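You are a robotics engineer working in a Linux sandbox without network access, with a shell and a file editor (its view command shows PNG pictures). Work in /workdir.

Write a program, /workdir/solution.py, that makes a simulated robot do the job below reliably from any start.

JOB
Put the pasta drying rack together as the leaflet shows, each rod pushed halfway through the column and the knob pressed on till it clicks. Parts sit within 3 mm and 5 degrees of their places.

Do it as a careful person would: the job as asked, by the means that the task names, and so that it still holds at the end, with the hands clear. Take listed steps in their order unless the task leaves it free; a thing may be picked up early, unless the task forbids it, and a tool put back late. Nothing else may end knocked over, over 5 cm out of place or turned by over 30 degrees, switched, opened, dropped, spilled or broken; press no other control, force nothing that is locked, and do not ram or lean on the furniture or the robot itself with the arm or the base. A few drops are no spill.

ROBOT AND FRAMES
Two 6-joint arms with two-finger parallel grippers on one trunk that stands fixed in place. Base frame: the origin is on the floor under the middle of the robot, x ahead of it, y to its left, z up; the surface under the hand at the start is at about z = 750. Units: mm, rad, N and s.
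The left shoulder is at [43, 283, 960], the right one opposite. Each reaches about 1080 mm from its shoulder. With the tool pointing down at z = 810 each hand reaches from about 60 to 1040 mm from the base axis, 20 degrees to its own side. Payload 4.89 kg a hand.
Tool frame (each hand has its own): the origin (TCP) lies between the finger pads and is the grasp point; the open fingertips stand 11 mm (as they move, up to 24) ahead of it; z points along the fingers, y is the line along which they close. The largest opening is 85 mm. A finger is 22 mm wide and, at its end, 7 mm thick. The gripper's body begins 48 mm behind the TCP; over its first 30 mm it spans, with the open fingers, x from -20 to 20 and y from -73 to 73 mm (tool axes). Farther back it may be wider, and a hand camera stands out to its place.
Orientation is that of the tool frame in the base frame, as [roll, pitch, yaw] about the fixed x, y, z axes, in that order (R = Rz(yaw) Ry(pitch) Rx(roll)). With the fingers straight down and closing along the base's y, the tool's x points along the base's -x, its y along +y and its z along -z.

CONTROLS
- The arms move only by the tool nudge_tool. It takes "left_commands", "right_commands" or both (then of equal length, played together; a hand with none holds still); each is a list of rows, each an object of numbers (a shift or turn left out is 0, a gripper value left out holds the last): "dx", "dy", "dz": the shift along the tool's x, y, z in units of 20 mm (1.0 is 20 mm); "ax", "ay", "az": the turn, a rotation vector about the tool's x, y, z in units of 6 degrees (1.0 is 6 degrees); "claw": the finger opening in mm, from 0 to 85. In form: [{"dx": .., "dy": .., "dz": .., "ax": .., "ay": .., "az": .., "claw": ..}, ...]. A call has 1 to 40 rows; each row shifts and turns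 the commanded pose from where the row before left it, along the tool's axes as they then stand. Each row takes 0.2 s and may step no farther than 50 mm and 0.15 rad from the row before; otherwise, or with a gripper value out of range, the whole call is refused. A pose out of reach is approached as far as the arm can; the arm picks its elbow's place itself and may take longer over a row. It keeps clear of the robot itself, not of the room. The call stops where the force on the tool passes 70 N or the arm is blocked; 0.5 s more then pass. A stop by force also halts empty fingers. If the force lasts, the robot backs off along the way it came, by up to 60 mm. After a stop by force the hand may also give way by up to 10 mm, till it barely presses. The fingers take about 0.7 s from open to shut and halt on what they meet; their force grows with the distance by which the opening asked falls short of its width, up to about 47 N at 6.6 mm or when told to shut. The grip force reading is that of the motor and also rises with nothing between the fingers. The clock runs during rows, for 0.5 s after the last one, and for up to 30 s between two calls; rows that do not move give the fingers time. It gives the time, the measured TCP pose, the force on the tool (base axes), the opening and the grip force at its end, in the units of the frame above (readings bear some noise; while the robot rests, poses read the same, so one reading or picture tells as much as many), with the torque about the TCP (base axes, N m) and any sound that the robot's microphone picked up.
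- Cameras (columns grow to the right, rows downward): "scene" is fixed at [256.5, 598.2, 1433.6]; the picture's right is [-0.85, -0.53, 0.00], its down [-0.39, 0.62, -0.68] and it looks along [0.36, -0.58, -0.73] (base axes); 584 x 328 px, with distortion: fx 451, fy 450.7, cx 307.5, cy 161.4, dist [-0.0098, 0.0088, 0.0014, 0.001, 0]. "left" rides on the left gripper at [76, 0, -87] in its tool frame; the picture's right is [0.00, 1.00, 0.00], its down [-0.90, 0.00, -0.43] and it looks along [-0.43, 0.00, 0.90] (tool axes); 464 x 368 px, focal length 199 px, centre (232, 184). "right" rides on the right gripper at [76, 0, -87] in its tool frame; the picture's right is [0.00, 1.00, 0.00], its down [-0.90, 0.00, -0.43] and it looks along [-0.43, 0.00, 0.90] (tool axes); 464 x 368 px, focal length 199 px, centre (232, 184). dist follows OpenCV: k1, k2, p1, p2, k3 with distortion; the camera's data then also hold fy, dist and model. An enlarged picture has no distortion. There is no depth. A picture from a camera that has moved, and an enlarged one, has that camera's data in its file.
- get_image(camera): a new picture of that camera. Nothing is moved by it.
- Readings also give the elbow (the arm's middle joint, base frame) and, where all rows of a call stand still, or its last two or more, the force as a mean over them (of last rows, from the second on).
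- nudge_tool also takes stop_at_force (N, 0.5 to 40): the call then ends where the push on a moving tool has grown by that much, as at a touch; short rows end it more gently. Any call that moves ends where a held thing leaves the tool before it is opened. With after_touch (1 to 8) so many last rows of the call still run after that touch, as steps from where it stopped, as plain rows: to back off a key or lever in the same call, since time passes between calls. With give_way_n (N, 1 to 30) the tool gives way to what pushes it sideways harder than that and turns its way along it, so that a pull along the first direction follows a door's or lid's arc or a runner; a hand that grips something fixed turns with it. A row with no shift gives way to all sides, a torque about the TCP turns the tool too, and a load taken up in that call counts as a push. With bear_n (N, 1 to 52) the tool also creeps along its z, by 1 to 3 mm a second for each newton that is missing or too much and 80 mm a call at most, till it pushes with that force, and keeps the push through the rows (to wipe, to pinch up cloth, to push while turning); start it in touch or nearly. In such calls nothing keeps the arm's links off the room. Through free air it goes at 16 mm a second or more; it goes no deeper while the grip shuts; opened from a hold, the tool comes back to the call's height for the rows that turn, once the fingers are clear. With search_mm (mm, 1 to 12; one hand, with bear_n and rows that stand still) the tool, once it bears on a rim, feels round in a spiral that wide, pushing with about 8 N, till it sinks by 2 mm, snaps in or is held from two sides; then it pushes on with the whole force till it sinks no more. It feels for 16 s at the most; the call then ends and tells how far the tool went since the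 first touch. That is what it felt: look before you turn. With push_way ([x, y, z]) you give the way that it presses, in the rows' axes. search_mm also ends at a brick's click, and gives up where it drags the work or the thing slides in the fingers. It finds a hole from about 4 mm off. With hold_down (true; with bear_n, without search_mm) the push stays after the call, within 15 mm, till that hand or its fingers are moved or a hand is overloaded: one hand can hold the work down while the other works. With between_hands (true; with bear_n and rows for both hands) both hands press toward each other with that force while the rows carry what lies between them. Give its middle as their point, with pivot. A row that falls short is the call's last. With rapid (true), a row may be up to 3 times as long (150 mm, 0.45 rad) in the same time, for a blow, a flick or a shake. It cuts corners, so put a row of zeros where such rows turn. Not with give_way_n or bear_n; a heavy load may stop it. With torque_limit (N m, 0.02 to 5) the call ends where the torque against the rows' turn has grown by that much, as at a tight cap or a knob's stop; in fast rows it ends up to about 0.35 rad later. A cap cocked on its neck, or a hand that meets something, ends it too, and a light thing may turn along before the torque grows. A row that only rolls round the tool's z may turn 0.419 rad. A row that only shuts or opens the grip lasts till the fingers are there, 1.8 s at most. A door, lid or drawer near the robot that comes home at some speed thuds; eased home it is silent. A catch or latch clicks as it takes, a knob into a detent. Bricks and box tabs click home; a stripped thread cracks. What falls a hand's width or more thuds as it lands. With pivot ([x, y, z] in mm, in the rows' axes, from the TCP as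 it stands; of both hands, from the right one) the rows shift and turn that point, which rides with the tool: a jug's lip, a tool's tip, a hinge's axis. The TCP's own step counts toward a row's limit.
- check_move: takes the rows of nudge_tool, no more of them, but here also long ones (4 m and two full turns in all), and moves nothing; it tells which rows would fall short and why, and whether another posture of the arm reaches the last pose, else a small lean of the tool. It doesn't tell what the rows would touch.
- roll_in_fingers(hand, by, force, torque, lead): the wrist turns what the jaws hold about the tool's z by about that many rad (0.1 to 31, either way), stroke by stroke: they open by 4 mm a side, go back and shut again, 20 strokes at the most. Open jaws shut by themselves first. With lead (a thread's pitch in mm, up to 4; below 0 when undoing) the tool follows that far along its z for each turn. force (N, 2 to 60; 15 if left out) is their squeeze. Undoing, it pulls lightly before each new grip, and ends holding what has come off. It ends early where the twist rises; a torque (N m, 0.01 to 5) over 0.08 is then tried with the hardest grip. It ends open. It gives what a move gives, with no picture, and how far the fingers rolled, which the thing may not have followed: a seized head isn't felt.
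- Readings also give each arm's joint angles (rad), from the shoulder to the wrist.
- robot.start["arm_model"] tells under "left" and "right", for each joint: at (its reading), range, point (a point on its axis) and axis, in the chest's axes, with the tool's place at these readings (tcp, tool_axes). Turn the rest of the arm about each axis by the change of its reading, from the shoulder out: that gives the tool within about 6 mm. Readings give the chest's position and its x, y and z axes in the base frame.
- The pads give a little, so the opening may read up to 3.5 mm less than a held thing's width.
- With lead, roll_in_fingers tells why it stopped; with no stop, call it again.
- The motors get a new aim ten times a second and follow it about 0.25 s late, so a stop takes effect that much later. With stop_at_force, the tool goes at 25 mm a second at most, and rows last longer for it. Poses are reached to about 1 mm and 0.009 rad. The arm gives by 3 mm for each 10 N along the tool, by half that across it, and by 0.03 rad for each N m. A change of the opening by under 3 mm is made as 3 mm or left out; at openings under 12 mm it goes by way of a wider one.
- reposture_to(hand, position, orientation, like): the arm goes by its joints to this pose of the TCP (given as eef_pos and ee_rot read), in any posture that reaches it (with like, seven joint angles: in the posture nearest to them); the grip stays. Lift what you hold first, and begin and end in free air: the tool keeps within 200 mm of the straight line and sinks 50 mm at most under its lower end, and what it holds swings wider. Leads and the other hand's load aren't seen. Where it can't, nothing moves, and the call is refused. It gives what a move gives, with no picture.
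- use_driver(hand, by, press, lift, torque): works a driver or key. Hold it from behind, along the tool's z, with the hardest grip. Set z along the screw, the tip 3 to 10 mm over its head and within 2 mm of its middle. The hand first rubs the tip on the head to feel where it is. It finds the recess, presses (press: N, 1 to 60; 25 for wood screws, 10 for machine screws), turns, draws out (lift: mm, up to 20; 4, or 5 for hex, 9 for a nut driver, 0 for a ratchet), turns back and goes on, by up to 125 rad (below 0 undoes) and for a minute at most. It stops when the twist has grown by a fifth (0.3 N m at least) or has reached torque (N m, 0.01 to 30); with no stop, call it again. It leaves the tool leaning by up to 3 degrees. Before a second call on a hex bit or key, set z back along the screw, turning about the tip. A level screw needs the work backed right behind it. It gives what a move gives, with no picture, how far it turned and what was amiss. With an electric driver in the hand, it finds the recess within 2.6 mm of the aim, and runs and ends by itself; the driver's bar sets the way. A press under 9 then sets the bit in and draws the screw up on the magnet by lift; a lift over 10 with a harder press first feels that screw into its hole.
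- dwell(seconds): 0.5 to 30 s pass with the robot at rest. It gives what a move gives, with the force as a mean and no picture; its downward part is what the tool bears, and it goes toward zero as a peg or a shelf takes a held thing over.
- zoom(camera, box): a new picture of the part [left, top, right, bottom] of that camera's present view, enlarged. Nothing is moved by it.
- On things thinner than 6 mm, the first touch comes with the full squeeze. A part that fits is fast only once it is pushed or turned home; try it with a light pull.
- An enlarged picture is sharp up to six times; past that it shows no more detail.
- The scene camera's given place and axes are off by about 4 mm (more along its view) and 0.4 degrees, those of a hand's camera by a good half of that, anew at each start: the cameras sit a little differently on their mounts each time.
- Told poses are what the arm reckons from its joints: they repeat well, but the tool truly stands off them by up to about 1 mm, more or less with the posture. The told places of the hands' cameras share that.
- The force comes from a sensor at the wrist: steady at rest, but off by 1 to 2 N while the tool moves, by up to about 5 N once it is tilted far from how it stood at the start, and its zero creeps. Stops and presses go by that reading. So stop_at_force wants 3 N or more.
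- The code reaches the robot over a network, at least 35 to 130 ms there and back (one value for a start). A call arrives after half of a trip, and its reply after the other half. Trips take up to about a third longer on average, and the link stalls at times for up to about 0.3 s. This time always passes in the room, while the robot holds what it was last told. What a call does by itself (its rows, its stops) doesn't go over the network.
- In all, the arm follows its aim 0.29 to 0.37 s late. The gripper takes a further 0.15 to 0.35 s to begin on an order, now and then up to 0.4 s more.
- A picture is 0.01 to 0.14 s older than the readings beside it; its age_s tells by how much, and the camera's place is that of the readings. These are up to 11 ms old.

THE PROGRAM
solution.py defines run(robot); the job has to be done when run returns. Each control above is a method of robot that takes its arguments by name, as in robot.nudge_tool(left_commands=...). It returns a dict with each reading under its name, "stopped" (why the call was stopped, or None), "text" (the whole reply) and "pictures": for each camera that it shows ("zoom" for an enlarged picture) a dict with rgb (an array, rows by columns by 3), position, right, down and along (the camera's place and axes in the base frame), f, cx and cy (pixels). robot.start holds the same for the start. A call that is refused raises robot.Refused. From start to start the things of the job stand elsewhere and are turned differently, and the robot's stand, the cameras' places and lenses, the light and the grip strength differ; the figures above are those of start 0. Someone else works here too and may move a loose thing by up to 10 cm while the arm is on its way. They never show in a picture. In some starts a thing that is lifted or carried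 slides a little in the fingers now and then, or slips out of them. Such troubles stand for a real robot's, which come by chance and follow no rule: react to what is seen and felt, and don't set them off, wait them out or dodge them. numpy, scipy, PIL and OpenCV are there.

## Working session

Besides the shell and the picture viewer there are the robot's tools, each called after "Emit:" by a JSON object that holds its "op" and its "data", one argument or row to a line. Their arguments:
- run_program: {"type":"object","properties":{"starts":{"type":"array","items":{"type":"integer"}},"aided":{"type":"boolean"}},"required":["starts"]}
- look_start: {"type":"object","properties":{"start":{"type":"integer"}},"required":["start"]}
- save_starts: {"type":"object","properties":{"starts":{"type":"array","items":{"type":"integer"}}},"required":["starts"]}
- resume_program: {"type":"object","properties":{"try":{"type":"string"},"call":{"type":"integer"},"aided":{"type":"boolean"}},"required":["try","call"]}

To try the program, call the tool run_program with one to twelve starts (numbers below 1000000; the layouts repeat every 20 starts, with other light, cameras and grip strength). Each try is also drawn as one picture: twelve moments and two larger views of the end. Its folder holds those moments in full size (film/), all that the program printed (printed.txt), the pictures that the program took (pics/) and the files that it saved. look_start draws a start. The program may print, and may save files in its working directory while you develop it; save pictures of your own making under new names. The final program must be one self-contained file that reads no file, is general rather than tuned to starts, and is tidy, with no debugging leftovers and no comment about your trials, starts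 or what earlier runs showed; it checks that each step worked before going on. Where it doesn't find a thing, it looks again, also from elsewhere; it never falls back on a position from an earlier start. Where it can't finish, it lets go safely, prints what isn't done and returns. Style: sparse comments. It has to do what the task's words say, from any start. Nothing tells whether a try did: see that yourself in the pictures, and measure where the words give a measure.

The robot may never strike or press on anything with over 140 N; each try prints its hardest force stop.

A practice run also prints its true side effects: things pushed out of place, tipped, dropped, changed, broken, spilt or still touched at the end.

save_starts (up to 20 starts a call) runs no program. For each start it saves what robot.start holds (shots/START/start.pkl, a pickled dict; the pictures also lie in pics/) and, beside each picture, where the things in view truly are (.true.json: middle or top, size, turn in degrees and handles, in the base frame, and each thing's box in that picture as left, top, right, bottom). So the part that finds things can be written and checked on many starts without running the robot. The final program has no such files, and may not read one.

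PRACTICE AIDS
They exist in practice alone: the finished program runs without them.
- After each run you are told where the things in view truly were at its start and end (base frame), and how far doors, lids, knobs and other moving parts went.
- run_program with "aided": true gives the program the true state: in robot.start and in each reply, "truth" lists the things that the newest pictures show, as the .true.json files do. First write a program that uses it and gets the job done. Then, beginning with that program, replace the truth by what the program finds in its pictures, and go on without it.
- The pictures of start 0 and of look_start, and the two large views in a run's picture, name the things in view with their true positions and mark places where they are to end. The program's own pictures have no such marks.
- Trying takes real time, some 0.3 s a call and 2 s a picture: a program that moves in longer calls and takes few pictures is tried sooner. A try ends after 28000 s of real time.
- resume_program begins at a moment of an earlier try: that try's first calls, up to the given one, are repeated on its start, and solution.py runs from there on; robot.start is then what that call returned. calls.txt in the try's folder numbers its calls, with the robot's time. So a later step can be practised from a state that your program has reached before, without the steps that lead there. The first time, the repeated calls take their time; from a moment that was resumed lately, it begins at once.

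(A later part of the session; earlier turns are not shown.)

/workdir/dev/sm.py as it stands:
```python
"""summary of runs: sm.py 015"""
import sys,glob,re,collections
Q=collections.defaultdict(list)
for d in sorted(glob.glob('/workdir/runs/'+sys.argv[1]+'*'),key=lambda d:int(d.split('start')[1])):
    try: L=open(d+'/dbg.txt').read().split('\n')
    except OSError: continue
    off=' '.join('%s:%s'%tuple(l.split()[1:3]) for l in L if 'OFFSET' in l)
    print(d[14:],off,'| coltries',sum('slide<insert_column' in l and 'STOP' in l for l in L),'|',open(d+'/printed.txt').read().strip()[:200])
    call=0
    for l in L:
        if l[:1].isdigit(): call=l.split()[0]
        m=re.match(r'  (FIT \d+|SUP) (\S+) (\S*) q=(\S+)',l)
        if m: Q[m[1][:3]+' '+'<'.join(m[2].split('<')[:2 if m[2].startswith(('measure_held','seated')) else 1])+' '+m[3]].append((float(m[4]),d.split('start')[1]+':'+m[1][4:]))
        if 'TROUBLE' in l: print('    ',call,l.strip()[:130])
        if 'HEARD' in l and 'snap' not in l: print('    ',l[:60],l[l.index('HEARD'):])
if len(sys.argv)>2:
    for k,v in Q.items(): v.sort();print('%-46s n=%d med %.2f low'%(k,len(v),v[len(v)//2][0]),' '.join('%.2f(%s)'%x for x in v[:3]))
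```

```bash
cd /workdir/dev; mkdir -p bak23; cp m?_*.py dbg.py bak23/; python3 sm.py 023 2>&1 | cut -c1-260
```

```text
023_start72 1:1.7 1:0.5 2:-0.0 3:0.2 4:1.2 5:0.2 6:0.3 | coltries 1 | 
023_start73 1:0.7 2:0.1 3:1.2 4:0.2 5:-0.5 6:-1.9 6:0.2 | coltries 1 | 
023_start74 1:0.1 2:-0.2 3:-1.2 4:-1.6 4:-0.3 5:-1.8 5:-0.5 6:-0.9 | coltries 1 | 
023_start75 1:2.2 1:0.3 2:-0.3 3:-0.9 4:-0.5 5:-0.6 6:0.1 | coltries 1 | 
023_start76 1:1.2 2:1.2 3:1.2 4:-1.6 4:-0.3 5:-1.1 6:-0.6 | coltries 1 | 
023_start77 1:-0.2 2:-0.4 3:-1.9 3:-0.1 4:-1.6 4:-0.3 5:-1.0 6:-1.3 | coltries 1 | 
     84 TROUBLE ('the rod has slipped out of the fingers',) check_grip<travel<insert_rod
     265 TROUBLE ('the knob does not go over the peg',) mount_knob<fit_knob<attempt
     270 TROUBLE ('the knob does not go over the peg',) mount_knob<fit_knob<attempt
023_start78 1:0.5 2:-2.2 2:0.2 3:-1.4 4:-1.5 5:-0.6 6:0.6 | coltries 1 | 
     179 TROUBLE ('the rod has swung in the fingers',) measure_rod<insert_rod<thread_rod
023_start79 1:-1.1 2:2.4 2:-0.0 3:0.8 4:-1.7 4:0.4 5:-1.2 6:-2.9 6:0.0 | coltries 4 | 
     51 TROUBLE ('the knob is not where it was',) take<ready_knob<attempt
     116 TROUBLE ('the rod is not where it was',) take<fetch<fetch_rod
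023_start80 1:3.2 1:0.2 2:1.8 2:0.2 3:0.3 4:0.8 5:0.4 6:-1.0 | coltries 2 | 
     151 TROUBLE ('the rod has slipped out of the fingers',) check_grip<slide<take
     313 TROUBLE ('the rod is nowhere to be seen',) locate<fetch<fetch_rod
     358 TROUBLE ('the rod has slipped out of the fingers',) check_grip<travel<insert_rod
     408 TROUBLE ('the rod does not slide through',) insert_rod<thread_rod<attempt
023_start81 1:1.6 1:-0.0 2:-1.0 3:-0.9 4:0.2 5:-1.9 5:-0.4 6:-0.2 | coltries 1 | 
023_start82 1:0.6 2:-0.1 3:-0.5 4:-0.4 5:-0.9 6:0.2 | coltries 0 | 
     136 TROUBLE ('the rod has swung in the fingers',) measure_rod<insert_rod<thread_rod
     202 TROUBLE ('the rod has slipped out of the fingers',) check_grip<travel<insert_rod
023_start83 1:1.4 2:-0.8 3:-1.5 4:-2.3 4:-0.0 5:-1.0 6:-0.5 | coltries 1 | Not done: the knob, the last check of the rods (the knob is nowhere to be seen).
     95 TROUBLE ('the rod has swung in the fingers',) measure_rod<insert_rod<thread_rod
     260 t=616 L travel<mount_knob<fit_knob n=28 [593.7, 348.3, 1 HEARD thud
     260 TROUBLE ('the knob has slipped out of the fingers',) check_grip<travel<mount_knob
     261 t=620 L travel<peer<locate n=12 [596.4, 287.5, 1096.8] F HEARD thud, thud
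     282 TROUBLE ('the knob is nowhere to be seen',) locate<ready_knob<mount_knob
     305 TROUBLE ('the knob is nowhere to be seen',) locate<ready_knob<mount_knob
     330 TROUBLE ('the knob is nowhere to be seen',) locate<ready_knob<mount_knob
     353 TROUBLE ('the knob is nowhere to be seen',) locate<ready_knob<mount_knob
     378 TROUBLE ('the knob is nowhere to be seen',) locate<ready_knob<mount_knob
     401 TROUBLE ('the knob is nowhere to be seen',) locate<ready_knob<mount_knob
     426 TROUBLE ('the knob is nowhere to be seen',) locate<ready_knob<mount_knob
```

```bash
cd /workdir/dev; cat show.sh; cat dbg.py | head -120; grep -v truth /workdir/runs/023_start83/dbg.txt | awk '$1>=245 && $1<=263 || /FIT/' | tail -n +1 | grep -n '' | sed -n '1,5p' | cut -c1-100; grep -n -B32 -A4 'the knob has slipped' /workdir/runs/023_start83/dbg.txt | cut -c1-200
```

```text
#!/bin/bash
grep -h -v truth /workdir/runs/$1/dbg.txt | grep -E "${2:-FIT|OFFSET|SUP|STOP|TROUBLE|HEARD|Fo |Error|line|cpu}" | sed -e 's/<run//g' -e 's/the force on the tool changed.*li/feel/' -e 's/  */ /g' | cut -c1-${3:-150}


# ======== dev only ========
import pickle as _pk, sys as _sys, time as _time, traceback as _tb
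from PIL import Image as _Im
np.set_printoptions(suppress=True, linewidth=200, precision=1)
_S = dict(n=0, call=0, ims=[], truth=None)
def _log(*a):
    with open('dbg.txt', 'a') as f: print(*a, file=f)
def _six(a, b):
    d = a.inv() @ b
    return np.r_[d.p, np.degrees(rotvec(d.R))]
def _where():
    f = _sys._getframe(2); o = []
    while f and len(o) < 3:
        n = f.f_code.co_name
        if n not in ('send', 'play', '<genexpr>', '<listcomp>', 'picture', 'f', '<lambda>', 'with_either', '_play2', 'fit_fitted', '_rod_offset'): o.append(n)
        f = f.f_back
    return '<'.join(o)
_fit = fit
def fit(views, outline, guess, reach, pivot=None, count=2000):
    P, q = _fit(views, outline, guess, reach, pivot, count)
    _S['n'] += 1; pv = pivot or guess
    _log('  FIT %d %s %s q=%.2f' % (_S['n'], _where(), outline.__name__[:-8], q), 'd', _six(pv, P @ guess.inv() @ pv), 'at', P.p, 'z', P.z.round(3).tolist())
    for v in views:
        im = v.rgb.astype(np.uint8).copy()
        for u in v.project(P(v.visible(outline, P)[:, :3])): cv2.circle(im, (int(round(u[0])), int(round(u[1]))), 1, (0, 80, 255), -1)
        cv2.putText(im, '%d %s %.2f' % (_S['n'], _where()[:30], q), (3, 16), 0, .55, (255, 0, 255), 2)
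        _S['ims'].append(im)
    _Im.fromarray(np.hstack(_S['ims'][-len(views):])).save('fit%03d.jpg' % _S['n'], quality=88); _S['ims'] = []
    pp = lambda p: None if p is None else (p.p, p.R)
    _S.setdefault('fits', []).append(dict(n=_S['n'], where=_where(), outline=outline.__name__, guess=pp(guess), reach=reach, pivot=pp(pivot), count=count, got=pp(P), q=q,
        views=[dict(id=v.pid, tool=pp(v.tool), camera=pp(v.camera), opening=v.opening, blockers=[(b.centres, b.radii) for b in v.blockers.values()]) for v in views]))
    return P, q
_sup = support
def support(views, outline, pose, shifts=None):
    if shifts is not None: return _sup(views, outline, pose, shifts)
    q = _sup(views, outline, pose); _log('  SUP', _where(), outline.__name__[:-8], 'q=%.2f' % q); return q
_vi = View.__init__
def _view_init(self, picture, *a, **k):
    _vi(self, picture, *a, **k); self.pid = picture.get('pid')
View.__init__ = _view_init
def _trouble_init(self, *a):
    Exception.__init__(self, *a); _log('  TROUBLE', a, _where())
Trouble.__init__ = _trouble_init
class _Spy:
    def __init__(s, r):
        s.r = r; s.start = r.start; s.Refused = r.Refused; s.pics = {}
        for c, p in r.start['pictures'].items(): s.keep(p, '0' + c)
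    def keep(s, p, pid):
        p['pid'] = pid; s.pics[pid] = dict(png=cv2.imencode('.png', p['rgb'])[1], f=p['f'], cx=p['cx'], cy=p['cy'])
    def __getattr__(s, name):
        def f(**k):
            _S['call'] += 1
            l = getattr(s.r, name)(**k)
            if name == 'nudge_tool':
                h = 'left' if 'left_commands' in k else 'right'; o = 'right' if h == 'left' else 'left'
                _log('%d t=%.0f %s %s n=%d' % (_S['call'], l['time'], h[0].upper(), _where(), len(k[h + '_commands'])), l[h + '_eef_pos'], 'F', l[h + '_ft_force'], 'w', l[h + '_grip_width'],
                      ('Fo %s' % l[o + '_ft_force']) if norm(l[o + '_ft_force']) > 4 else '', ('STOP ' + l['stopped'][:110]) if l['stopped'] else '', ('HEARD ' + str(l['heard'])) if l.get('heard') else '')
                _S.setdefault('moves', []).append(dict(call=_S['call'], hand=h, rows=k[h + '_commands'], **{n: l[n] for n in l if n.endswith(('angles', 'eef_pos', 'ee_rot', 'width', 'force', 'moment'))}))
            for p in (l.get('pictures') or {}).values(): s.keep(p, _S['call'])
            if l.get('truth') and name != 'nudge_tool':
                _S['truth'] = l['truth']; _log('    truth', [(t['name'][-4:], *map(int, t['centre']), int(t['yaw']), t['tilt']) for t in l['truth'] if 'board' not in t['name'] and 'leaf' not in t['name'] and not ('rod' in t['name'] and t['centre'][2] == 775)])
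            return l
        return f
_ro = Job.rod_offset
def _rod_offset(self, k, hand):
    o = _ro(self, k, hand); t = _S['truth']; h = self.rack @ HOLES[k]; tr = ''
    if t:
        c = [x for x in t if x['name'] == 'rack column']; r = [x for x in t if x['name'] == 'drying rod' and abs(x['centre'][2] - h.p[2]) < 8]
        if c and r: tr = 'true %.1f' % ((np.array(r[0]['centre']) - c[0]['centre']) @ h.z)
    _log('  OFFSET', k + 1, o if o is None else round(o, 1), tr, _where()); return o
Job.rod_offset = _rod_offset
_spot = Cell.spot
def _spot2(self, part, view):
    o = _spot(self, part, view); v = view; pp = lambda p: (p.p, p.R)
    _log('  SPOT', v.pid, part.name, [(round(float(s), 2), int(p.p[0]), int(p.p[1]), int(np.degrees(azimuth(p.z)))) for s, p in o[:9]])
    _S.setdefault('spots', {})[v.pid] = dict(views=[dict(id=v.pid, tool=pp(v.tool), camera=pp(v.camera), opening=v.opening, blockers=[(b.centres, b.radii) for b in v.blockers.values()])])
    return o
Cell.spot = _spot2
_run = run
def run(robot):
    spy = _Spy(robot); t = _time.process_time()
    try: _run(spy)
    except Exception as e: _log('CRASH', _tb.format_exc()); print('CRASH', repr(e))
    _log('cpu', round(_time.process_time() - t), 'calls', _S['call'], 'pics', len(spy.pics))
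    _pk.dump(dict(pics=spy.pics, fits=_S.get('fits'), moves=_S.get('moves'), spots=_S.get('spots')), open('log.pkl', 'wb'))
1:  FIT 1 calibrate<survey<attempt gripper q=0.92 d [0.4 1.2 2.  0.  0.1 0. ] at [ 73.9   0.4 -85.3]
2:  FIT 2 calibrate<survey<attempt gripper q=0.90 d [-1.4 -0.9 -0.7  0.   0.2  0.1] at [ 77.   -1.4 
3:  FIT 3 study_foot<locate<find_rack foot q=1.00 d [-0.8  0.5  0.   0.   0.  -0.2] at [468.8 187.  
4:  FIT 4 study_column<locate<fetch shaft q=0.64 d [ -0.   -0.2 -10.7   0.5   0.    0. ] at [661.6 3
5:  FIT 5 study_column<locate<fetch shaft q=0.74 d [-0.2 -0.3 -0.6  0.5  0.   0. ] at [402.6 392.5 7
318-  FIT 107 measure_rod<insert_rod<thread_rod ringed q=0.91 d [-0.   0.1 -0.   0.   0.   0. ] at [ 649.1  116.5 1006.4] z [-0.898, 0.439, 0.002]
319-  SUP measure_rod<insert_rod<thread_rod rod q=0.91
320-  FIT 108 insert_rod<thread_rod<attempt column q=0.83 d [-1.   0.8 -0.4 -2.5 -0.  -0. ] at [471.  200.3 773. ] z [-0.0, -0.0, 1.0]
321-234 t=555 R slide<insert_rod<thread_rod n=5 [679.2, 80.7, 1020.4] F [2.0, 0.6, 1.4] w 9.6   
322-235 t=556 R slide<bring<insert_rod n=3 [679.3, 82.1, 1020.7] F [2.3, 0.7, 1.5] w 9.6   
323-236 t=559 R slide<insert_rod<thread_rod n=12 [636.4, 104.6, 1020.7] F [2.0, 0.7, 1.5] w 9.6   
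324-237 t=563 R slide<insert_rod<thread_rod n=15 [580.0, 136.4, 1020.9] F [2.6, 0.2, 1.6] w 9.6   
325-238 t=566 R slide<insert_rod<thread_rod n=14 [527.5, 164.1, 1022.0] F [2.5, 0.2, 1.7] w 9.6   
326-239 t=568 R claw<release<insert_rod n=3 [527.5, 164.1, 1021.9] F [2.2, 0.3, 1.9] w 28.0   
327-240 t=571 R slide<release<insert_rod n=7 [541.4, 127.0, 1066.8] F [2.1, 1.0, 1.4] w 28.0   
328-241 t=574 R travel<peer<inspect n=12 [398.5, 30.6, 1165.9] F [2.0, 0.8, 2.4] w 28.0   
329-242 t=576 R claw<peer<inspect n=3 [398.5, 30.6, 1165.9] F [2.1, 0.7, 2.5] w 85.2   
330-  FIT 109 rod_offset<inspect<centre_rod column q=0.46 d [-2.2  0.1 -1.8  0.1 -0.2  0. ] at [471.2 201.2 772.2] z [-0.002, 0.003, 1.0]
331-  FIT 110 rod_offset<inspect<centre_rod r q=0.93 d [ 0.2 -0.2 -0.  -1.1  1.  -0. ] at [ 471.5  201.4 1012.4] z [-0.89, 0.455, 0.014]
332-  OFFSET 6 -0.5  inspect<centre_rod<thread_rod
333-244 t=578 L claw<unsteady<mount_knob n=3 [467.3, 207.1, 1044.3] F [-0.5, 1.7, -2.5] w 49.6   
334-245 t=580 L slide<unsteady<mount_knob n=7 [449.3, 236.3, 1093.7] F [-0.6, 1.1, -2.9] w 49.6   
335-246 t=587 R travel<park<mount_knob n=27 [479.4, -480.2, 1080.0] F [1.1, -0.6, 0.0] w 85.2   
336-247 t=590 L travel<peer<locate n=13 [462.1, 408.2, 1097.2] F [0.6, -0.2, 0.3] w 49.6   
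337-248 t=592 L claw<peer<locate n=3 [462.0, 408.1, 1097.2] F [0.6, 0.0, 0.2] w 85.2   
338-  SPOT 249 knob [(0.94, 418, 449, 0)]
339-251 t=596 L travel<peer<study_knob n=13 [468.2, 518.0, 889.9] F [0.3, 1.4, -1.5] w 85.2   
340-  FIT 111 find_knob<study_knob<locate knob q=0.98 d [ 0.2  0.   0.  -0.  -0.  -0. ] at [419.6 450.4 777.3] z [-0.0, 0.0, 1.0]
341-253 t=599 L claw<approach<take n=3 [468.1, 518.0, 890.0] F [0.3, 1.6, -1.6] w 50.4   
342-254 t=602 L travel<approach<take n=13 [419.1, 449.8, 847.0] F [0.1, -0.2, 0.2] w 50.4   
343-  FIT 112 take<mount_knob<fit_knob knob q=0.97 d [-0.4 -0.1  0.3 -0.  -0.  -0. ] at [419.3 450.6 777.6] z [-0.0, 0.0, 1.0]
344-  FIT 113 take<mount_knob<fit_knob knob q=0.96 d [-0.2  0.1  0.7  0.  -0.   0. ] at [419.1 450.7 778.3] z [-0.0, 0.0, 1.0]
345-256 t=604 L slide<take<mount_knob n=4 [419.6, 450.0, 827.0] F [0.1, 0.3, 0.2] w 50.4   
346-257 t=607 L slide<take<mount_knob n=11 [418.5, 450.7, 786.6] F [0.2, 0.1, 0.3] w 50.4   
347-258 t=609 L claw<take<mount_knob n=3 [418.5, 450.7, 786.8] F [-0.2, -0.3, 0.6] w 31.2   
348-259 t=612 L slide<take<mount_knob n=9 [418.8, 451.1, 842.4] F [0.1, 0.0, -0.4] w 31.2   
349-260 t=616 L travel<mount_knob<fit_knob n=28 [593.7, 348.3, 1055.4] F [-0.1, 0.8, -1.3] w 0.0  STOP stopped in row 16 (left hand): the held thing left the tool; the commanded pose is now the measur
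350:  TROUBLE ('the knob has slipped out of the fingers',) check_grip<travel<mount_knob
351-261 t=620 L travel<peer<locate n=12 [596.4, 287.5, 1096.8] F [0.6, 0.2, 0.2] w 0.0   HEARD thud, thud
352-262 t=622 L claw<peer<locate n=3 [596.4, 287.5, 1096.8] F [0.7, 0.1, 0.3] w 85.2   
353-  SPOT 263 knob []
354-264 t=624 L travel<peer<locate n=8 [518.7, 270.1, 1095.9] F [1.3, 0.1, 0.2] w 85.2   
```

View /workdir/runs/023_start83/film.png

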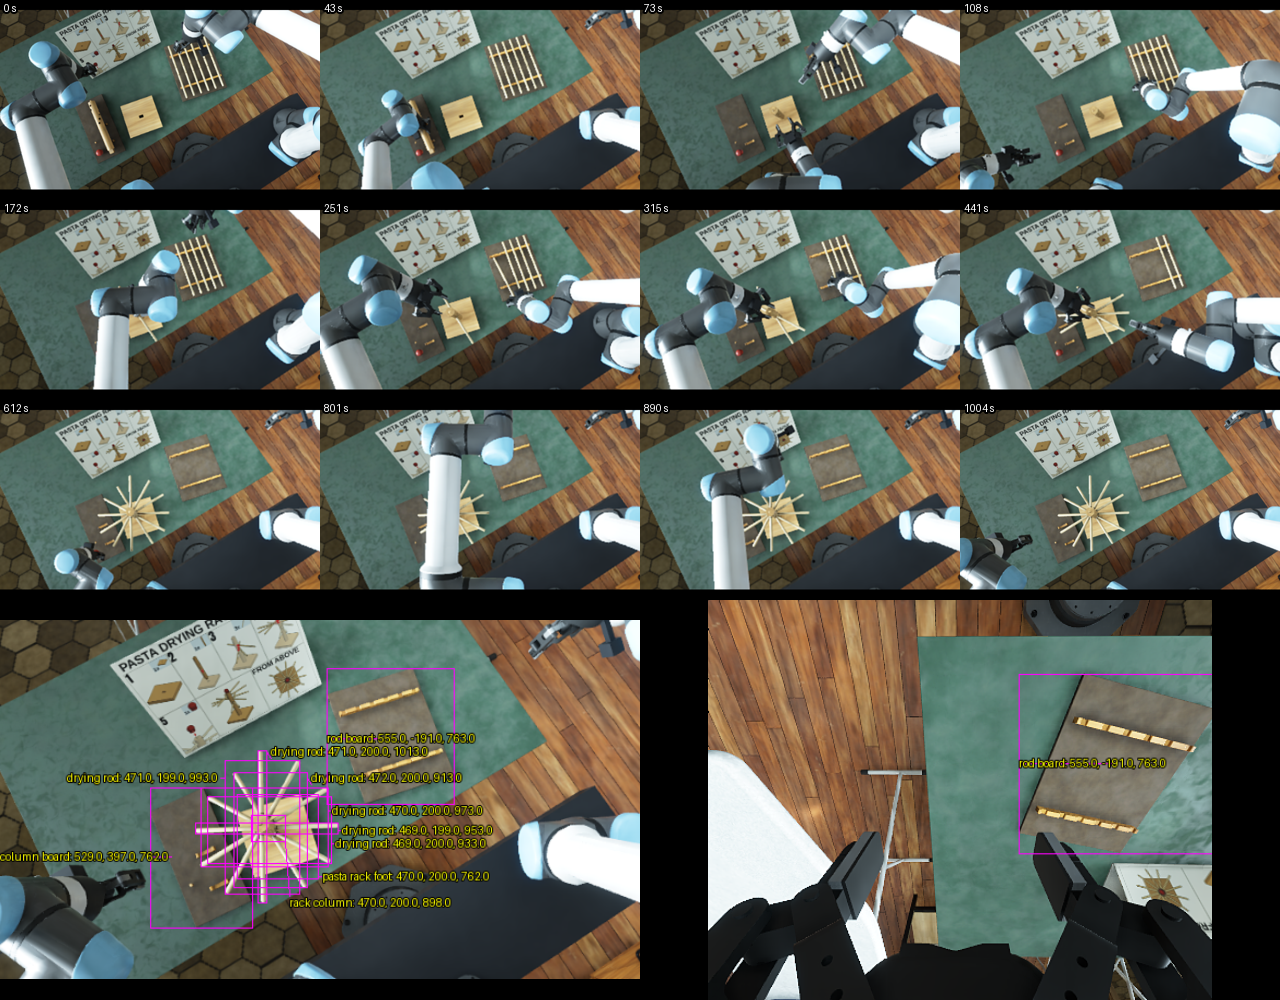

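```bash
cd /workdir/dev; grep -n -B28 -A60 '^265 ' /workdir/runs/023_start77/dbg.txt | cut -d- -f2- | cut -c1-190 | head -75
```

```text
244 t=573 L slide<unsteady<mount_knob n=8 [527.5, -13.5, 1093.5] F [-0.5, -0.7, -2.0] w 50.4   
245 t=578 R travel<park<mount_knob n=21 [479.6, -480.0, 1079.9] F [-0.1, 1.3, 0.4] w 84.8   
246 t=582 L travel<peer<locate n=17 [658.1, 326.9, 1096.3] F [-0.2, -0.9, -1.6] w 50.4   
247 t=584 L claw<peer<locate n=3 [658.1, 326.8, 1096.3] F [-0.1, -1.1, -1.3] w 85.2   
  SPOT 248 knob [(0.83, 599, 323, 0)]
250 t=588 L travel<peer<study_knob n=14 [649.7, 392.4, 889.4] F [-2.5, 0.1, -1.6] w 85.2   
  FIT 104 find_knob<study_knob<locate knob q=0.98 d [-0.1  0.  -0.  -0.  -0.  -0. ] at [600.4 324.8 777.7] z [-0.0, 0.0, 1.0]
252 t=592 L claw<approach<take n=3 [649.7, 392.3, 889.5] F [-2.2, 0.2, -2.0] w 50.4   
253 t=596 L travel<approach<take n=20 [601.9, 324.7, 846.3] F [-0.2, -0.4, -1.0] w 50.4   
  FIT 105 take<mount_knob<fit_knob knob q=0.98 d [-0.4  0.   0.2  0.  -0.  -0. ] at [600.7 325.1 777.9] z [-0.0, 0.0, 1.0]
  FIT 106 take<mount_knob<fit_knob knob q=0.98 d [ 0.2  0.2  0.9 -0.   0.   0. ] at [600.9 325.3 778.8] z [0.0, 0.0, 1.0]
255 t=598 L slide<take<mount_knob n=4 [602.3, 324.6, 827.0] F [-0.1, -1.3, -0.6] w 50.4   
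256 t=601 L slide<take<mount_knob n=11 [600.0, 325.3, 786.3] F [-0.5, -1.0, -0.7] w 50.4   
257 t=603 L claw<take<mount_knob n=3 [600.0, 325.3, 785.6] F [-0.6, -0.5, -0.4] w 31.2   
258 t=606 L slide<take<mount_knob n=9 [600.0, 325.4, 841.1] F [-0.1, -1.1, -1.4] w 31.2   
259 t=613 L travel<mount_knob<fit_knob n=26 [547.7, -39.0, 1089.7] F [-0.5, -1.0, -0.9] w 31.2   
  FIT 107 find_held<measure_held<measure_knob knob q=0.83 d [-0.1  0.   0.2  0.7  1.3 -0. ] at [ 546.7  -39.4 1080.2] z [-0.038, -0.03, 0.999]
  FIT 108 find_held<measure_held<measure_knob knob q=0.95 d [ 0.6 -0.  -0.9  0.3 -0.9  0.1] at [ 546.6  -39.4 1080.2] z [0.281, 0.093, 0.955]
  FIT 109 find_held<measure_held<measure_knob knob q=0.91 d [-0.   0.1  0.1  0.8  0.7 -0. ] at [ 546.5  -39.3 1080. ] z [-0.048, -0.026, 0.998]
  FIT 110 find_held<measure_held<measure_knob knob q=0.91 d [ 1.5 -0.1 -1.4  0.1 -4.2  0. ] at [ 546.5  -39.4 1080. ] z [-0.051, -0.033, 0.998]
261 t=617 L travel<mount_knob<fit_knob n=10 [546.0, -40.7, 1089.8] F [0.4, -1.3, -1.4] w 31.2   
  FIT 111 find_held<measure_held<measure_knob knob q=0.89 d [-0.8 -0.1  0.9  0.5 -2.6  0.2] at [ 547.8  -39.7 1076.9] z [0.044, 0.013, 0.999]
  FIT 112 find_held<measure_held<measure_knob knob q=0.94 d [-0.1  0.2  0.1  0.1 -1.1 -0. ] at [ 547.5  -40.3 1074.8] z [0.251, 0.078, 0.965]
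  FIT 113 find_held<measure_held<measure_knob knob q=0.93 d [ 0.2 -0.1 -0.2  0.1 -0.9  0.1] at [ 547.7  -40.2 1076. ] z [0.046, 0.009, 0.999]
  FIT 114 find_held<measure_held<measure_knob knob q=0.91 d [-0.  -0.2  0.  -0.3  1.3  0. ] at [ 548.   -39.8 1077.1] z [-0.276, -0.091, 0.957]
  FIT 115 mount_knob<fit_knob<attempt column q=0.59 d [-0.1 -0.9 -0.2 -0.   0.   0. ] at [566.4 -32.7 773.8] z [0.0, -0.0, 1.0]
263 t=619 L slide<mount_knob<fit_knob n=4 [562.6, -33.2, 1077.4] F [-0.4, -0.1, -1.3] w 31.2   
264 t=620 L slide<bring<mount_knob n=3 [563.4, -34.0, 1077.3] F [-0.5, -1.0, -0.9] w 31.2   
33.9, 1076.6] F [0.1, -1.0, -0.3] w 31.2  STOP stopped in row 5 (left hand): the force on the tool changed by as much as was asked; the commanded pose now li 
  TROUBLE ('the knob does not go over the peg',) mount_knob<fit_knob<attempt
266 t=624 L slide<back_out<attempt n=6 [563.2, -34.0, 1092.3] F [0.1, -0.9, -1.4] w 31.2   
267 t=628 L travel<mount_knob<fit_knob n=11 [549.9, -47.8, 1093.4] F [0.2, -1.0, -1.8] w 31.2   
  FIT 116 find_held<measure_held<measure_knob knob q=0.98 d [-0.1  0.1 -0.2  0.9 -0.1  0.3] at [ 551.9  -46.4 1079.8] z [0.021, -0.014, 1.0]
  FIT 117 find_held<measure_held<measure_knob knob q=0.97 d [ 0.4 -0.3 -0.7  0.1  0.   0.1] at [ 551.6  -46.2 1078.8] z [0.177, 0.162, 0.971]
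  FIT 118 find_held<measure_held<measure_knob knob q=0.97 d [ 0.  -0.  -0.2  0.9 -0.6  0.4] at [ 551.8  -46.3 1079.4] z [0.044, 0.003, 0.999]
  FIT 119 find_held<measure_held<measure_knob knob q=0.95 d [-0.3 -0.3 -0.2 -0.9  2.7  0.1] at [ 552.   -45.9 1081.3] z [-0.276, -0.21, 0.938]
  FIT 120 mount_knob<fit_knob<attempt column q=0.54 d [-1.3 -0.7 -0.   0.  -0.  -0. ] at [566.8 -31.6 774. ] z [-0.0, 0.0, 1.0]
269 t=630 L slide<mount_knob<fit_knob n=5 [563.5, -33.4, 1077.4] F [0.2, -0.7, -2.0] w 31.2   
270 t=632 L slide<mount_knob<fit_knob n=16 [563.5, -33.7, 1077.0] F [0.1, -0.2, -1.3] w 31.2  STOP stopped in row 5 (left hand): the force on the tool changed by as much as was asked; the co
  TROUBLE ('the knob does not go over the peg',) mount_knob<fit_knob<attempt
271 t=634 L slide<back_out<attempt n=6 [563.4, -33.6, 1092.0] F [-0.7, -1.0, -1.4] w 31.2   
272 t=643 L travel<set_down<rest_knob n=34 [653.8, 537.8, 835.1] F [-0.3, -2.0, -1.4] w 31.2   
273 t=645 L slide<set_down<rest_knob n=10 [654.0, 538.1, 795.0] F [-0.7, -1.9, -1.2] w 31.2   
274 t=648 L slide<set_down<rest_knob n=9 [654.3, 538.1, 784.1] F [-0.5, -1.4, 0.1] w 31.2  STOP stopped in row 7 (left hand): the force on the tool changed by as much as was asked; the comma
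275 t=649 L claw<release<set_down n=3 [654.3, 538.1, 784.1] F [-0.1, -1.3, -0.5] w 50.8   
276 t=652 L slide<release<set_down n=8 [668.4, 522.6, 840.3] F [-0.2, -1.0, -1.8] w 50.8   
277 t=658 L travel<peer<locate n=27 [524.9, -74.7, 1095.5] F [0.4, -1.7, -1.0] w 50.8   
278 t=660 L claw<peer<locate n=3 [524.9, -74.7, 1095.6] F [-0.2, -1.7, -0.9] w 85.2   
  SPOT 279 foot [(0.7, 569, -33, 165), (0.68, 566, -32, 76), (0.5, 514, 195, 130), (0.4, 610, -32, 0), (0.38, 608, -54, 151), (0.37, 604, -54, 151), (0.34, 589, 8, 59), (0.32, 569, -29, 105)
  FIT 121 study_foot<locate<find_rack foot q=0.85 d [ 3.2 -1.2  0.  -0.  -0.   2.8] at [566.3 -31.6 774. ] z [0.0, -0.0, 1.0]
280 t=666 L travel<peer<locate n=23 [692.4, 497.8, 1097.3] F [0.1, -0.7, -1.1] w 85.2   
  SPOT 281 knob [(0.65, 651, 537, 0)]
283 t=670 L travel<peer<study_knob n=12 [701.3, 632.8, 915.4] F [-2.1, 0.1, -1.2] w 85.2   
  FIT 122 find_knob<study_knob<locate knob q=0.98 d [ 0.   0.6  0.5  0.   0.  -0.1] at [651.5 538.5 769.8] z [0.0, -0.0, 1.0]
285 t=673 L claw<approach<take n=3 [701.4, 632.7, 915.5] F [-1.8, -0.2, -1.2] w 50.4   
286 t=678 L travel<approach<take n=20 [652.8, 538.5, 839.1] F [-0.3, 0.0, -1.1] w 50.4   
  FIT 123 take<mount_knob<fit_knob knob q=0.98 d [-0.3 -0.4  0.4  0.   0.  -0. ] at [651.4 538.1 770.2] z [0.0, -0.0, 1.0]
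  FIT 124 take<mount_knob<fit_knob knob q=1.00 d [-0.2 -0.3  0.6 -0.  -0.  -0. ] at [651.2 537.7 770.8] z [0.0, 0.0, 1.0]
288 t=680 L slide<take<mount_knob n=4 [652.9, 538.8, 819.4] F [-0.9, -0.8, -0.7] w 50.4   
289 t=683 L slide<take<mount_knob n=11 [651.4, 537.6, 779.0] F [-0.6, -0.3, -1.3] w 50.4   
290 t=685 L claw<take<mount_knob n=3 [651.5, 537.6, 779.1] F [-0.1, -0.7, -0.9] w 31.6   
291 t=687 L slide<take<mount_knob n=9 [651.5, 537.4, 833.9] F [-0.2, -1.1, -1.7] w 31.6   
292 t=696 L travel<mount_knob<fit_knob n=33 [585.8, -30.1, 1091.5] F [-1.3, -0.1, -1.1] w 31.6   
  FIT 125 find_held<measure_held<measure_knob knob q=0.93 d [ 0.9 -0.1 -0.9 -0.5 -0.8  0. ] at [ 586.8  -30.1 1081. ] z [0.002, -0.008, 1.0]
  FIT 126 find_held<measure_held<measure_knob knob q=0.92 d [ 0.3 -0.1 -0.5 -1.2  1.7  0. ] at [ 586.7  -30.  1081.1] z [-0.004, 0.001, 1.0]
  FIT 127 find_held<measure_held<measure_knob knob q=0.95 d [ 0.5 -0.  -0.6 -0.8  0.3  0. ] at [ 587.2  -30.1 1080.6] z [0.016, -0.01, 1.0]
  FIT 128 find_held<measure_held<measure_knob knob q=0.86 d [ 1.   0.  -0.7 -0.2 -2.8  0. ] at [ 588.6  -29.7 1079.1] z [0.07, 0.013, 0.997]
  FIT 129 mount_knob<fit_knob<attempt column q=0.64 d [ 1.   0.1 -0.2  0.   0.  -0. ] at [566.1 -32.6 773.8] z [-0.0, -0.0, 1.0]
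294 t=698 L slide<mount_knob<fit_knob n=5 [565.7, -32.4, 1075.7] F [-0.9, -0.1, -0.6] w 31.6   
295 t=701 L slide<mount_knob<fit_knob n=16 [565.9, -32.4, 1063.5] F [-1.0, -0.1, -1.6] w 31.6  STOP stopped in row 13 (left hand): the force on the tool changed by as much as was asked; the 
296 t=702 L slide<press_home<mount_knob n=3 [565.9, -32.5, 1063.5] F [-0.9, 0.0, -3.4] w 31.6   
297 t=704 L claw<release<mount_knob n=3 [565.9, -32.3, 1064.6] F [-0.5, -0.1, -1.2] w 49.6   
298 t=707 L slide<release<mount_knob n=8 [565.6, -32.1, 1124.0] F [-1.0, 0.1, -1.7] w 49.6   
299 t=712 L travel<park<mount_knob n=21 [480.3, 479.9, 1081.0] F [-0.3, -1.1, -1.0] w 49.6   
300 t=717 R travel<peer<inspect n=22 [446.2, -154.0, 1219.7] F [3.0, 0.3, 0.6] w 84.8   
```

```bash
cd /workdir/dev; for s in 78 83; do echo == $s; grep -E 'column q|foot q|TROUBLE|Fo |STOP' /workdir/runs/023_start$s/dbg.txt | sed -e 's/stopped in row.*//' -e 's/  */ /g' | cut -c1-150 | head -24; done
```

```text
== 78
 FIT 3 study_foot<locate<find_rack foot q=1.00 d [ 1.5 -2.1 0. 0. 0. 0.3] at [770.5 116.2 774. ] z [0.0, 0.0, 1.0]
 FIT 6 study_column<locate<fetch column q=0.82 d [ 0. -0. 0. -0. 0. 1.] at [582.3 320.7 783.3] z [0.995, 0.101, -0.0]
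 FIT 7 study_column<locate<fetch column q=0.18 d [-0. 0. 0. -0. 0. -0.2] at [843.4 347.3 790.4] z [-0.995, -0.101, -0.0]
 FIT 8 take<fetch<insert_column column q=0.77 d [-0. 0.8 0.1 0. 0.1 -0.1] at [582.2 321.6 783.5] z [0.995, 0.1, -0.001]
 FIT 9 take<fetch<insert_column column q=0.66 d [-0.1 0.1 0. 0. 0. -0. ] at [582.2 321.7 783.4] z [0.995, 0.1, -0.001]
 FIT 10 find_held<measure_held<insert_column column q=0.68 d [ 0.1 -0.1 -0.1 0. -0.1 0.2] at [773.2 116.2 828.8] z [-0.007, 0.007, 1.0]
 FIT 11 find_held<measure_held<insert_column column q=0.28 d [0.2 0.2 0.7 1.2 0.7 0.3] at [811.3 130.1 839.7] z [-0.517, -0.187, 0.835]
 FIT 12 find_held<measure_held<insert_column column q=0.17 d [-0.5 -0.1 -1. -0.8 0.4 0.4] at [782.7 121.5 824.8] z [-0.237, -0.118, 0.964]
 FIT 13 find_held<measure_held<insert_column column q=0.67 d [ 0.4 -0.2 -0.7 -0.1 -0.3 0.7] at [773.3 116.2 828.7] z [-0.006, 0.009, 1.0]
 FIT 14 find_held<measure_held<insert_column column q=0.68 d [ 0.1 -0.2 -0.3 0.1 -0.2 0.3] at [773.2 116.2 828.8] z [-0.007, 0.008, 1.0]
 FIT 15 find_held<measure_held<insert_column column q=0.67 d [ 1. -0.4 1.1 -0.5 -1.9 0.9] at [773. 116.1 829. ] z [-0.006, 0.01, 1.0]
 FIT 16 find_held<measure_held<insert_column column q=0.10 d [ 0.7 -0.2 0.3 0.3 -0.6 -0. ] at [761.1 111.8 833.6] z [0.212, 0.089, 0.973]
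 FIT 17 find_held<measure_held<insert_column column q=0.21 d [-0.2 -0.3 -0.1 -0.7 -0.4 0.1] at [731.3 101.5 854.9] z [0.49, 0.186, 0.852]
 FIT 18 insert_column<stand_column<attempt foot q=0.98 d [-1.5 0.4 -0. -0. -0. -0.1] at [770.4 117.7 774. ] z [-0.0, 0.0, 1.0]
29 t=69 L slide<insert_column<stand_column n=18 [764.7, 113.8, 866.9] F [-0.3, 1.1, -0.7] w 33.2 STOP 
 FIT 19 seated<inspect<stand_column column q=0.77 d [-1. -0.7 0.2 -0. 0.3 -0.7] at [769.4 117.7 774.2] z [0.002, -0.005, 1.0]
 FIT 24 steady<with_pinch<insert_rod column q=0.80 d [ 0.2 -0.6 -0. 0. -0. 0. ] at [769.9 116.6 774. ] z [-0.0, -0.0, 1.0]
 FIT 30 insert_rod<thread_rod<attempt column q=0.83 d [-0.9 0.1 0.3 0.6 -0. 0. ] at [770.7 117. 773.1] z [0.0, -0.0, 1.0]
 FIT 31 rod_offset<inspect<centre_rod column q=0.79 d [-0.4 0.6 -0.2 -0. 0.1 -0.1] at [770.8 117.6 773.8] z [0.0, -0.001, 1.0]
 FIT 41 insert_rod<thread_rod<attempt column q=0.91 d [-0.4 0.2 -1.1 0.8 -0. -0. ] at [770.1 115.8 773.6] z [-0.0, 0.0, 1.0]
 FIT 42 rod_offset<inspect<centre_rod column q=0.93 d [-0.6 0.3 -0.7 0.1 0.2 0.5] at [770.5 118.2 773.3] z [-0.0, -0.003, 1.0]
 FIT 45 rod_offset<inspect<centre_rod column q=0.95 d [-0.6 0.7 -0.7 0. 0.2 0.6] at [770.8 118.2 773.3] z [0.0, -0.003, 1.0]
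 FIT 56 insert_rod<thread_rod<attempt column q=0.87 d [-0.7 0.5 -1.4 0. 0. -0. ] at [770.9 115.6 773.3] z [-0.0, -0.0, 1.0]
 FIT 57 rod_offset<inspect<centre_rod column q=0.87 d [-0.2 0.7 -0.5 0. 0.1 0.3] at [770.9 117.8 773.5] z [0.0, -0.002, 1.0]
== 83
 FIT 3 study_foot<locate<find_rack foot q=1.00 d [-0.8 0.5 0. 0. 0. -0.2] at [468.8 187. 774. ] z [-0.0, 0.0, 1.0]
 FIT 6 study_column<locate<fetch column q=0.26 d [ 0. 0. -0. -0. 0. 2.] at [661.6 367.5 783. ] z [-0.995, 0.096, 0.0]
 FIT 7 study_column<locate<fetch column q=0.88 d [-0. 0. -0.1 -0. -0. -0.1] at [402.6 392.5 782.8] z [0.995, -0.096, -0.0]
 FIT 8 take<fetch<insert_column column q=0.89 d [-0. 0.5 0. 0. 0.2 0. ] at [402.6 392.9 783.1] z [0.995, -0.096, -0.003]
 FIT 9 take<fetch<insert_column column q=0.93 d [-0. -0. -0. 0. -0. 0.] at [402.6 392.9 783.1] z [0.995, -0.096, -0.003]
24 t=58 R travel<peer<insert_column n=21 [521.3, 25.5, 988.1] F [2.6, 0.5, 3.0] w 85.2 Fo [0.3, 2.7, -5.7] 
 FIT 10 find_held<measure_held<insert_column column q=0.66 d [ 0.3 -0.1 0.8 0.3 -0.1 0.2] at [469.3 187.4 824.5] z [0.017, -0.002, 1.0]
 FIT 11 find_held<measure_held<insert_column column q=0.15 d [ 0.6 -0.1 0.3 -0.5 0.2 -1.2] at [519.5 181.1 826.5] z [-0.587, 0.058, 0.807]
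 FIT 12 find_held<measure_held<insert_column column q=0.20 d [-0.1 -0.1 -0.8 -0.9 0.6 -0.3] at [472. 187. 826.1] z [-0.26, -0.007, 0.966]
 FIT 13 find_held<measure_held<insert_column column q=0.61 d [-0.3 0.4 -0.1 0.8 0.4 -0.2] at [469.3 187.6 824.4] z [0.018, -0.008, 1.0]
 FIT 14 find_held<measure_held<insert_column column q=0.67 d [ 0. -0.1 0.7 0.3 -0. 0.4] at [469.3 187.4 824.5] z [0.017, -0.001, 1.0]
 FIT 15 find_held<measure_held<insert_column column q=0.68 d [ 0.1 -0.3 0.5 0.1 -0.2 -0. ] at [469.3 187.3 824.5] z [0.016, 0.003, 1.0]
 FIT 16 find_held<measure_held<insert_column column q=0.32 d [ 1.5 -0.3 -2.4 1. -4.2 0.4] at [468.2 188. 824.1] z [0.185, -0.03, 0.982]
 FIT 17 find_held<measure_held<insert_column column q=0.19 d [-1.6 -0. -1. -0.1 -4. 0.2] at [419.7 180.3 852.2] z [0.515, 0.069, 0.855]
 FIT 18 insert_column<stand_column<attempt foot q=1.00 d [-0.5 0.1 0. -0. -0. -0.1] at [469.1 187.4 774. ] z [0.0, 0.0, 1.0]
27 t=61 L slide<insert_column<stand_column n=5 [462.7, 187.2, 897.7] F [0.2, 3.0, -5.7] w 33.2 Fo [2.8, 0.6, 3.1] 
29 t=66 L slide<insert_column<stand_column n=18 [463.2, 187.0, 869.8] F [1.1, 3.1, -3.6] w 33.2 STOP 
31 t=70 L slide<release<insert_column n=7 [411.3, 185.9, 898.5] F [0.7, 2.8, -4.6] w 52.0 Fo [2.6, 0.8, 3.0] 
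32 t=73 R travel<peer<inspect n=8 [521.1, 14.3, 1061.5] F [2.1, 1.0, 2.4] w 85.2 Fo [0.7, 2.7, -4.4] 
 FIT 19 seated<inspect<stand_column column q=0.87 d [-0.6 -0.8 0.2 -0.2 0.4 0.3] at [468.3 187.9 774.2] z [0.003, -0.007, 1.0]
34 t=78 R travel<park<stand_column n=20 [480.4, -479.7, 1082.1] F [-0.1, -0.3, 0.3] w 85.2 Fo [0.8, 2.5, -4.5] 
 FIT 24 steady<with_pinch<insert_rod column q=0.89 d [-0. -0.4 -0.2 -0. 0. 0.1] at [468.5 187.3 773.8] z [0.0, -0.0, 1.0]
 FIT 30 insert_rod<thread_rod<attempt column q=0.91 d [-1.7 0.2 0.1 1.3 0. 0. ] at [469.1 187. 772.3] z [0.0, -0.0, 1.0]
 FIT 31 rod_offset<inspect<centre_rod column q=0.85 d [ 0.2 1.1 0.2 -0.1 0.2 0.3] at [469.8 187.3 774.2] z [0.001, -0.004, 1.0]
```

```bash
cd /workdir/dev; for s in 78 83; do echo == $s; grep -E '(rod_offset|steady|mount_knob).*column q|TROUBLE|STOP' /workdir/runs/023_start$s/dbg.txt | sed -e 's/stopped in row.*//' -e 's/  */ /g' -e 's/ d \[[^]]*\]//' -e 's/ z \[.*//' | cut -c1-120 ; done
```

```text
== 78
29 t=69 L slide<insert_column<stand_column n=18 [764.7, 113.8, 866.9] F [-0.3, 1.1, -0.7] w 33.2 STOP 
 FIT 24 steady<with_pinch<insert_rod column q=0.80 at [769.9 116.6 774. ]
 FIT 31 rod_offset<inspect<centre_rod column q=0.79 at [770.8 117.6 773.8]
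 FIT 42 rod_offset<inspect<centre_rod column q=0.93 at [770.5 118.2 773.3]
 FIT 45 rod_offset<inspect<centre_rod column q=0.95 at [770.8 118.2 773.3]
 FIT 57 rod_offset<inspect<centre_rod column q=0.87 at [770.9 117.8 773.5]
 FIT 68 rod_offset<inspect<centre_rod column q=0.66 at [770.6 118. 773.1]
 FIT 73 steady<with_pinch<insert_rod column q=0.57 at [770.3 117.1 774.2]
 TROUBLE ('the rod has swung in the fingers',) measure_rod<insert_rod<thread_rod
 FIT 90 steady<with_pinch<insert_rod column q=0.54 at [771.4 125.6 774.1]
 FIT 97 rod_offset<inspect<centre_rod column q=0.67 at [772.1 129.2 772.3]
 FIT 103 steady<with_pinch<insert_rod column q=0.67 at [771.5 125.4 774. ]
 FIT 110 rod_offset<inspect<centre_rod column q=0.60 at [772.5 130.8 771.2]
 FIT 119 mount_knob<fit_knob<attempt column q=0.58 at [771.7 125.7 773.6]
264 t=638 L slide<mount_knob<fit_knob n=16 [771.6, 126.3, 1064.4] F [0.0, 0.4, 2.0] w 31.2 STOP 
== 83
29 t=66 L slide<insert_column<stand_column n=18 [463.2, 187.0, 869.8] F [1.1, 3.1, -3.6] w 33.2 STOP 
 FIT 24 steady<with_pinch<insert_rod column q=0.89 at [468.5 187.3 773.8]
 FIT 31 rod_offset<inspect<centre_rod column q=0.85 at [469.8 187.3 774.2]
 FIT 36 steady<with_pinch<insert_rod column q=0.83 at [469.1 187.1 774.1]
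92 t=223 R slide<set_down<put_back n=40 [508.9, -105.0, 977.7] F [-1.7, -0.3, 2.4] w 9.2 STOP 
93 t=224 R slide<set_down<put_back n=40 [509.1, -105.4, 977.8] F [-1.6, -0.1, 1.9] w 9.2 STOP 
 TROUBLE ('the rod has swung in the fingers',) measure_rod<insert_rod<thread_rod
 FIT 54 steady<with_pinch<insert_rod column q=0.75 at [470.3 199.8 773.9]
 FIT 61 rod_offset<inspect<centre_rod column q=0.82 at [469.3 203.9 771.5]
 FIT 72 rod_offset<inspect<centre_rod column q=0.96 at [471.4 200.5 773.7]
 FIT 83 rod_offset<inspect<centre_rod column q=0.49 at [468.4 200.5 772.9]
 FIT 86 rod_offset<inspect<centre_rod column q=0.47 at [466.8 199.4 773.3]
 FIT 91 steady<with_pinch<insert_rod column q=0.73 at [470.9 200. 773.9]
 FIT 98 rod_offset<inspect<centre_rod column q=0.49 at [468.9 200.1 773.6]
 FIT 109 rod_offset<inspect<centre_rod column q=0.46 at [471.2 201.2 772.2]
260 t=616 L travel<mount_knob<fit_knob n=28 [593.7, 348.3, 1055.4] F [-0.1, 0.8, -1.3] w 0.0 STOP 
 TROUBLE ('the knob has slipped out of the fingers',) check_grip<travel<mount_knob
 TROUBLE ('the knob is nowhere to be seen',) locate<ready_knob<mount_knob
 TROUBLE ('the knob is nowhere to be seen',) locate<ready_knob<mount_knob
 TROUBLE ('the knob is nowhere to be seen',) locate<ready_knob<mount_knob
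 TROUBLE ('the knob is nowhere to be seen',) locate<ready_knob<mount_knob
 TROUBLE ('the knob is nowhere to be seen',) locate<ready_knob<mount_knob
 TROUBLE ('the knob is nowhere to be seen',) locate<ready_knob<mount_knob
 TROUBLE ('the knob is nowhere to be seen',) locate<ready_knob<mount_knob
```

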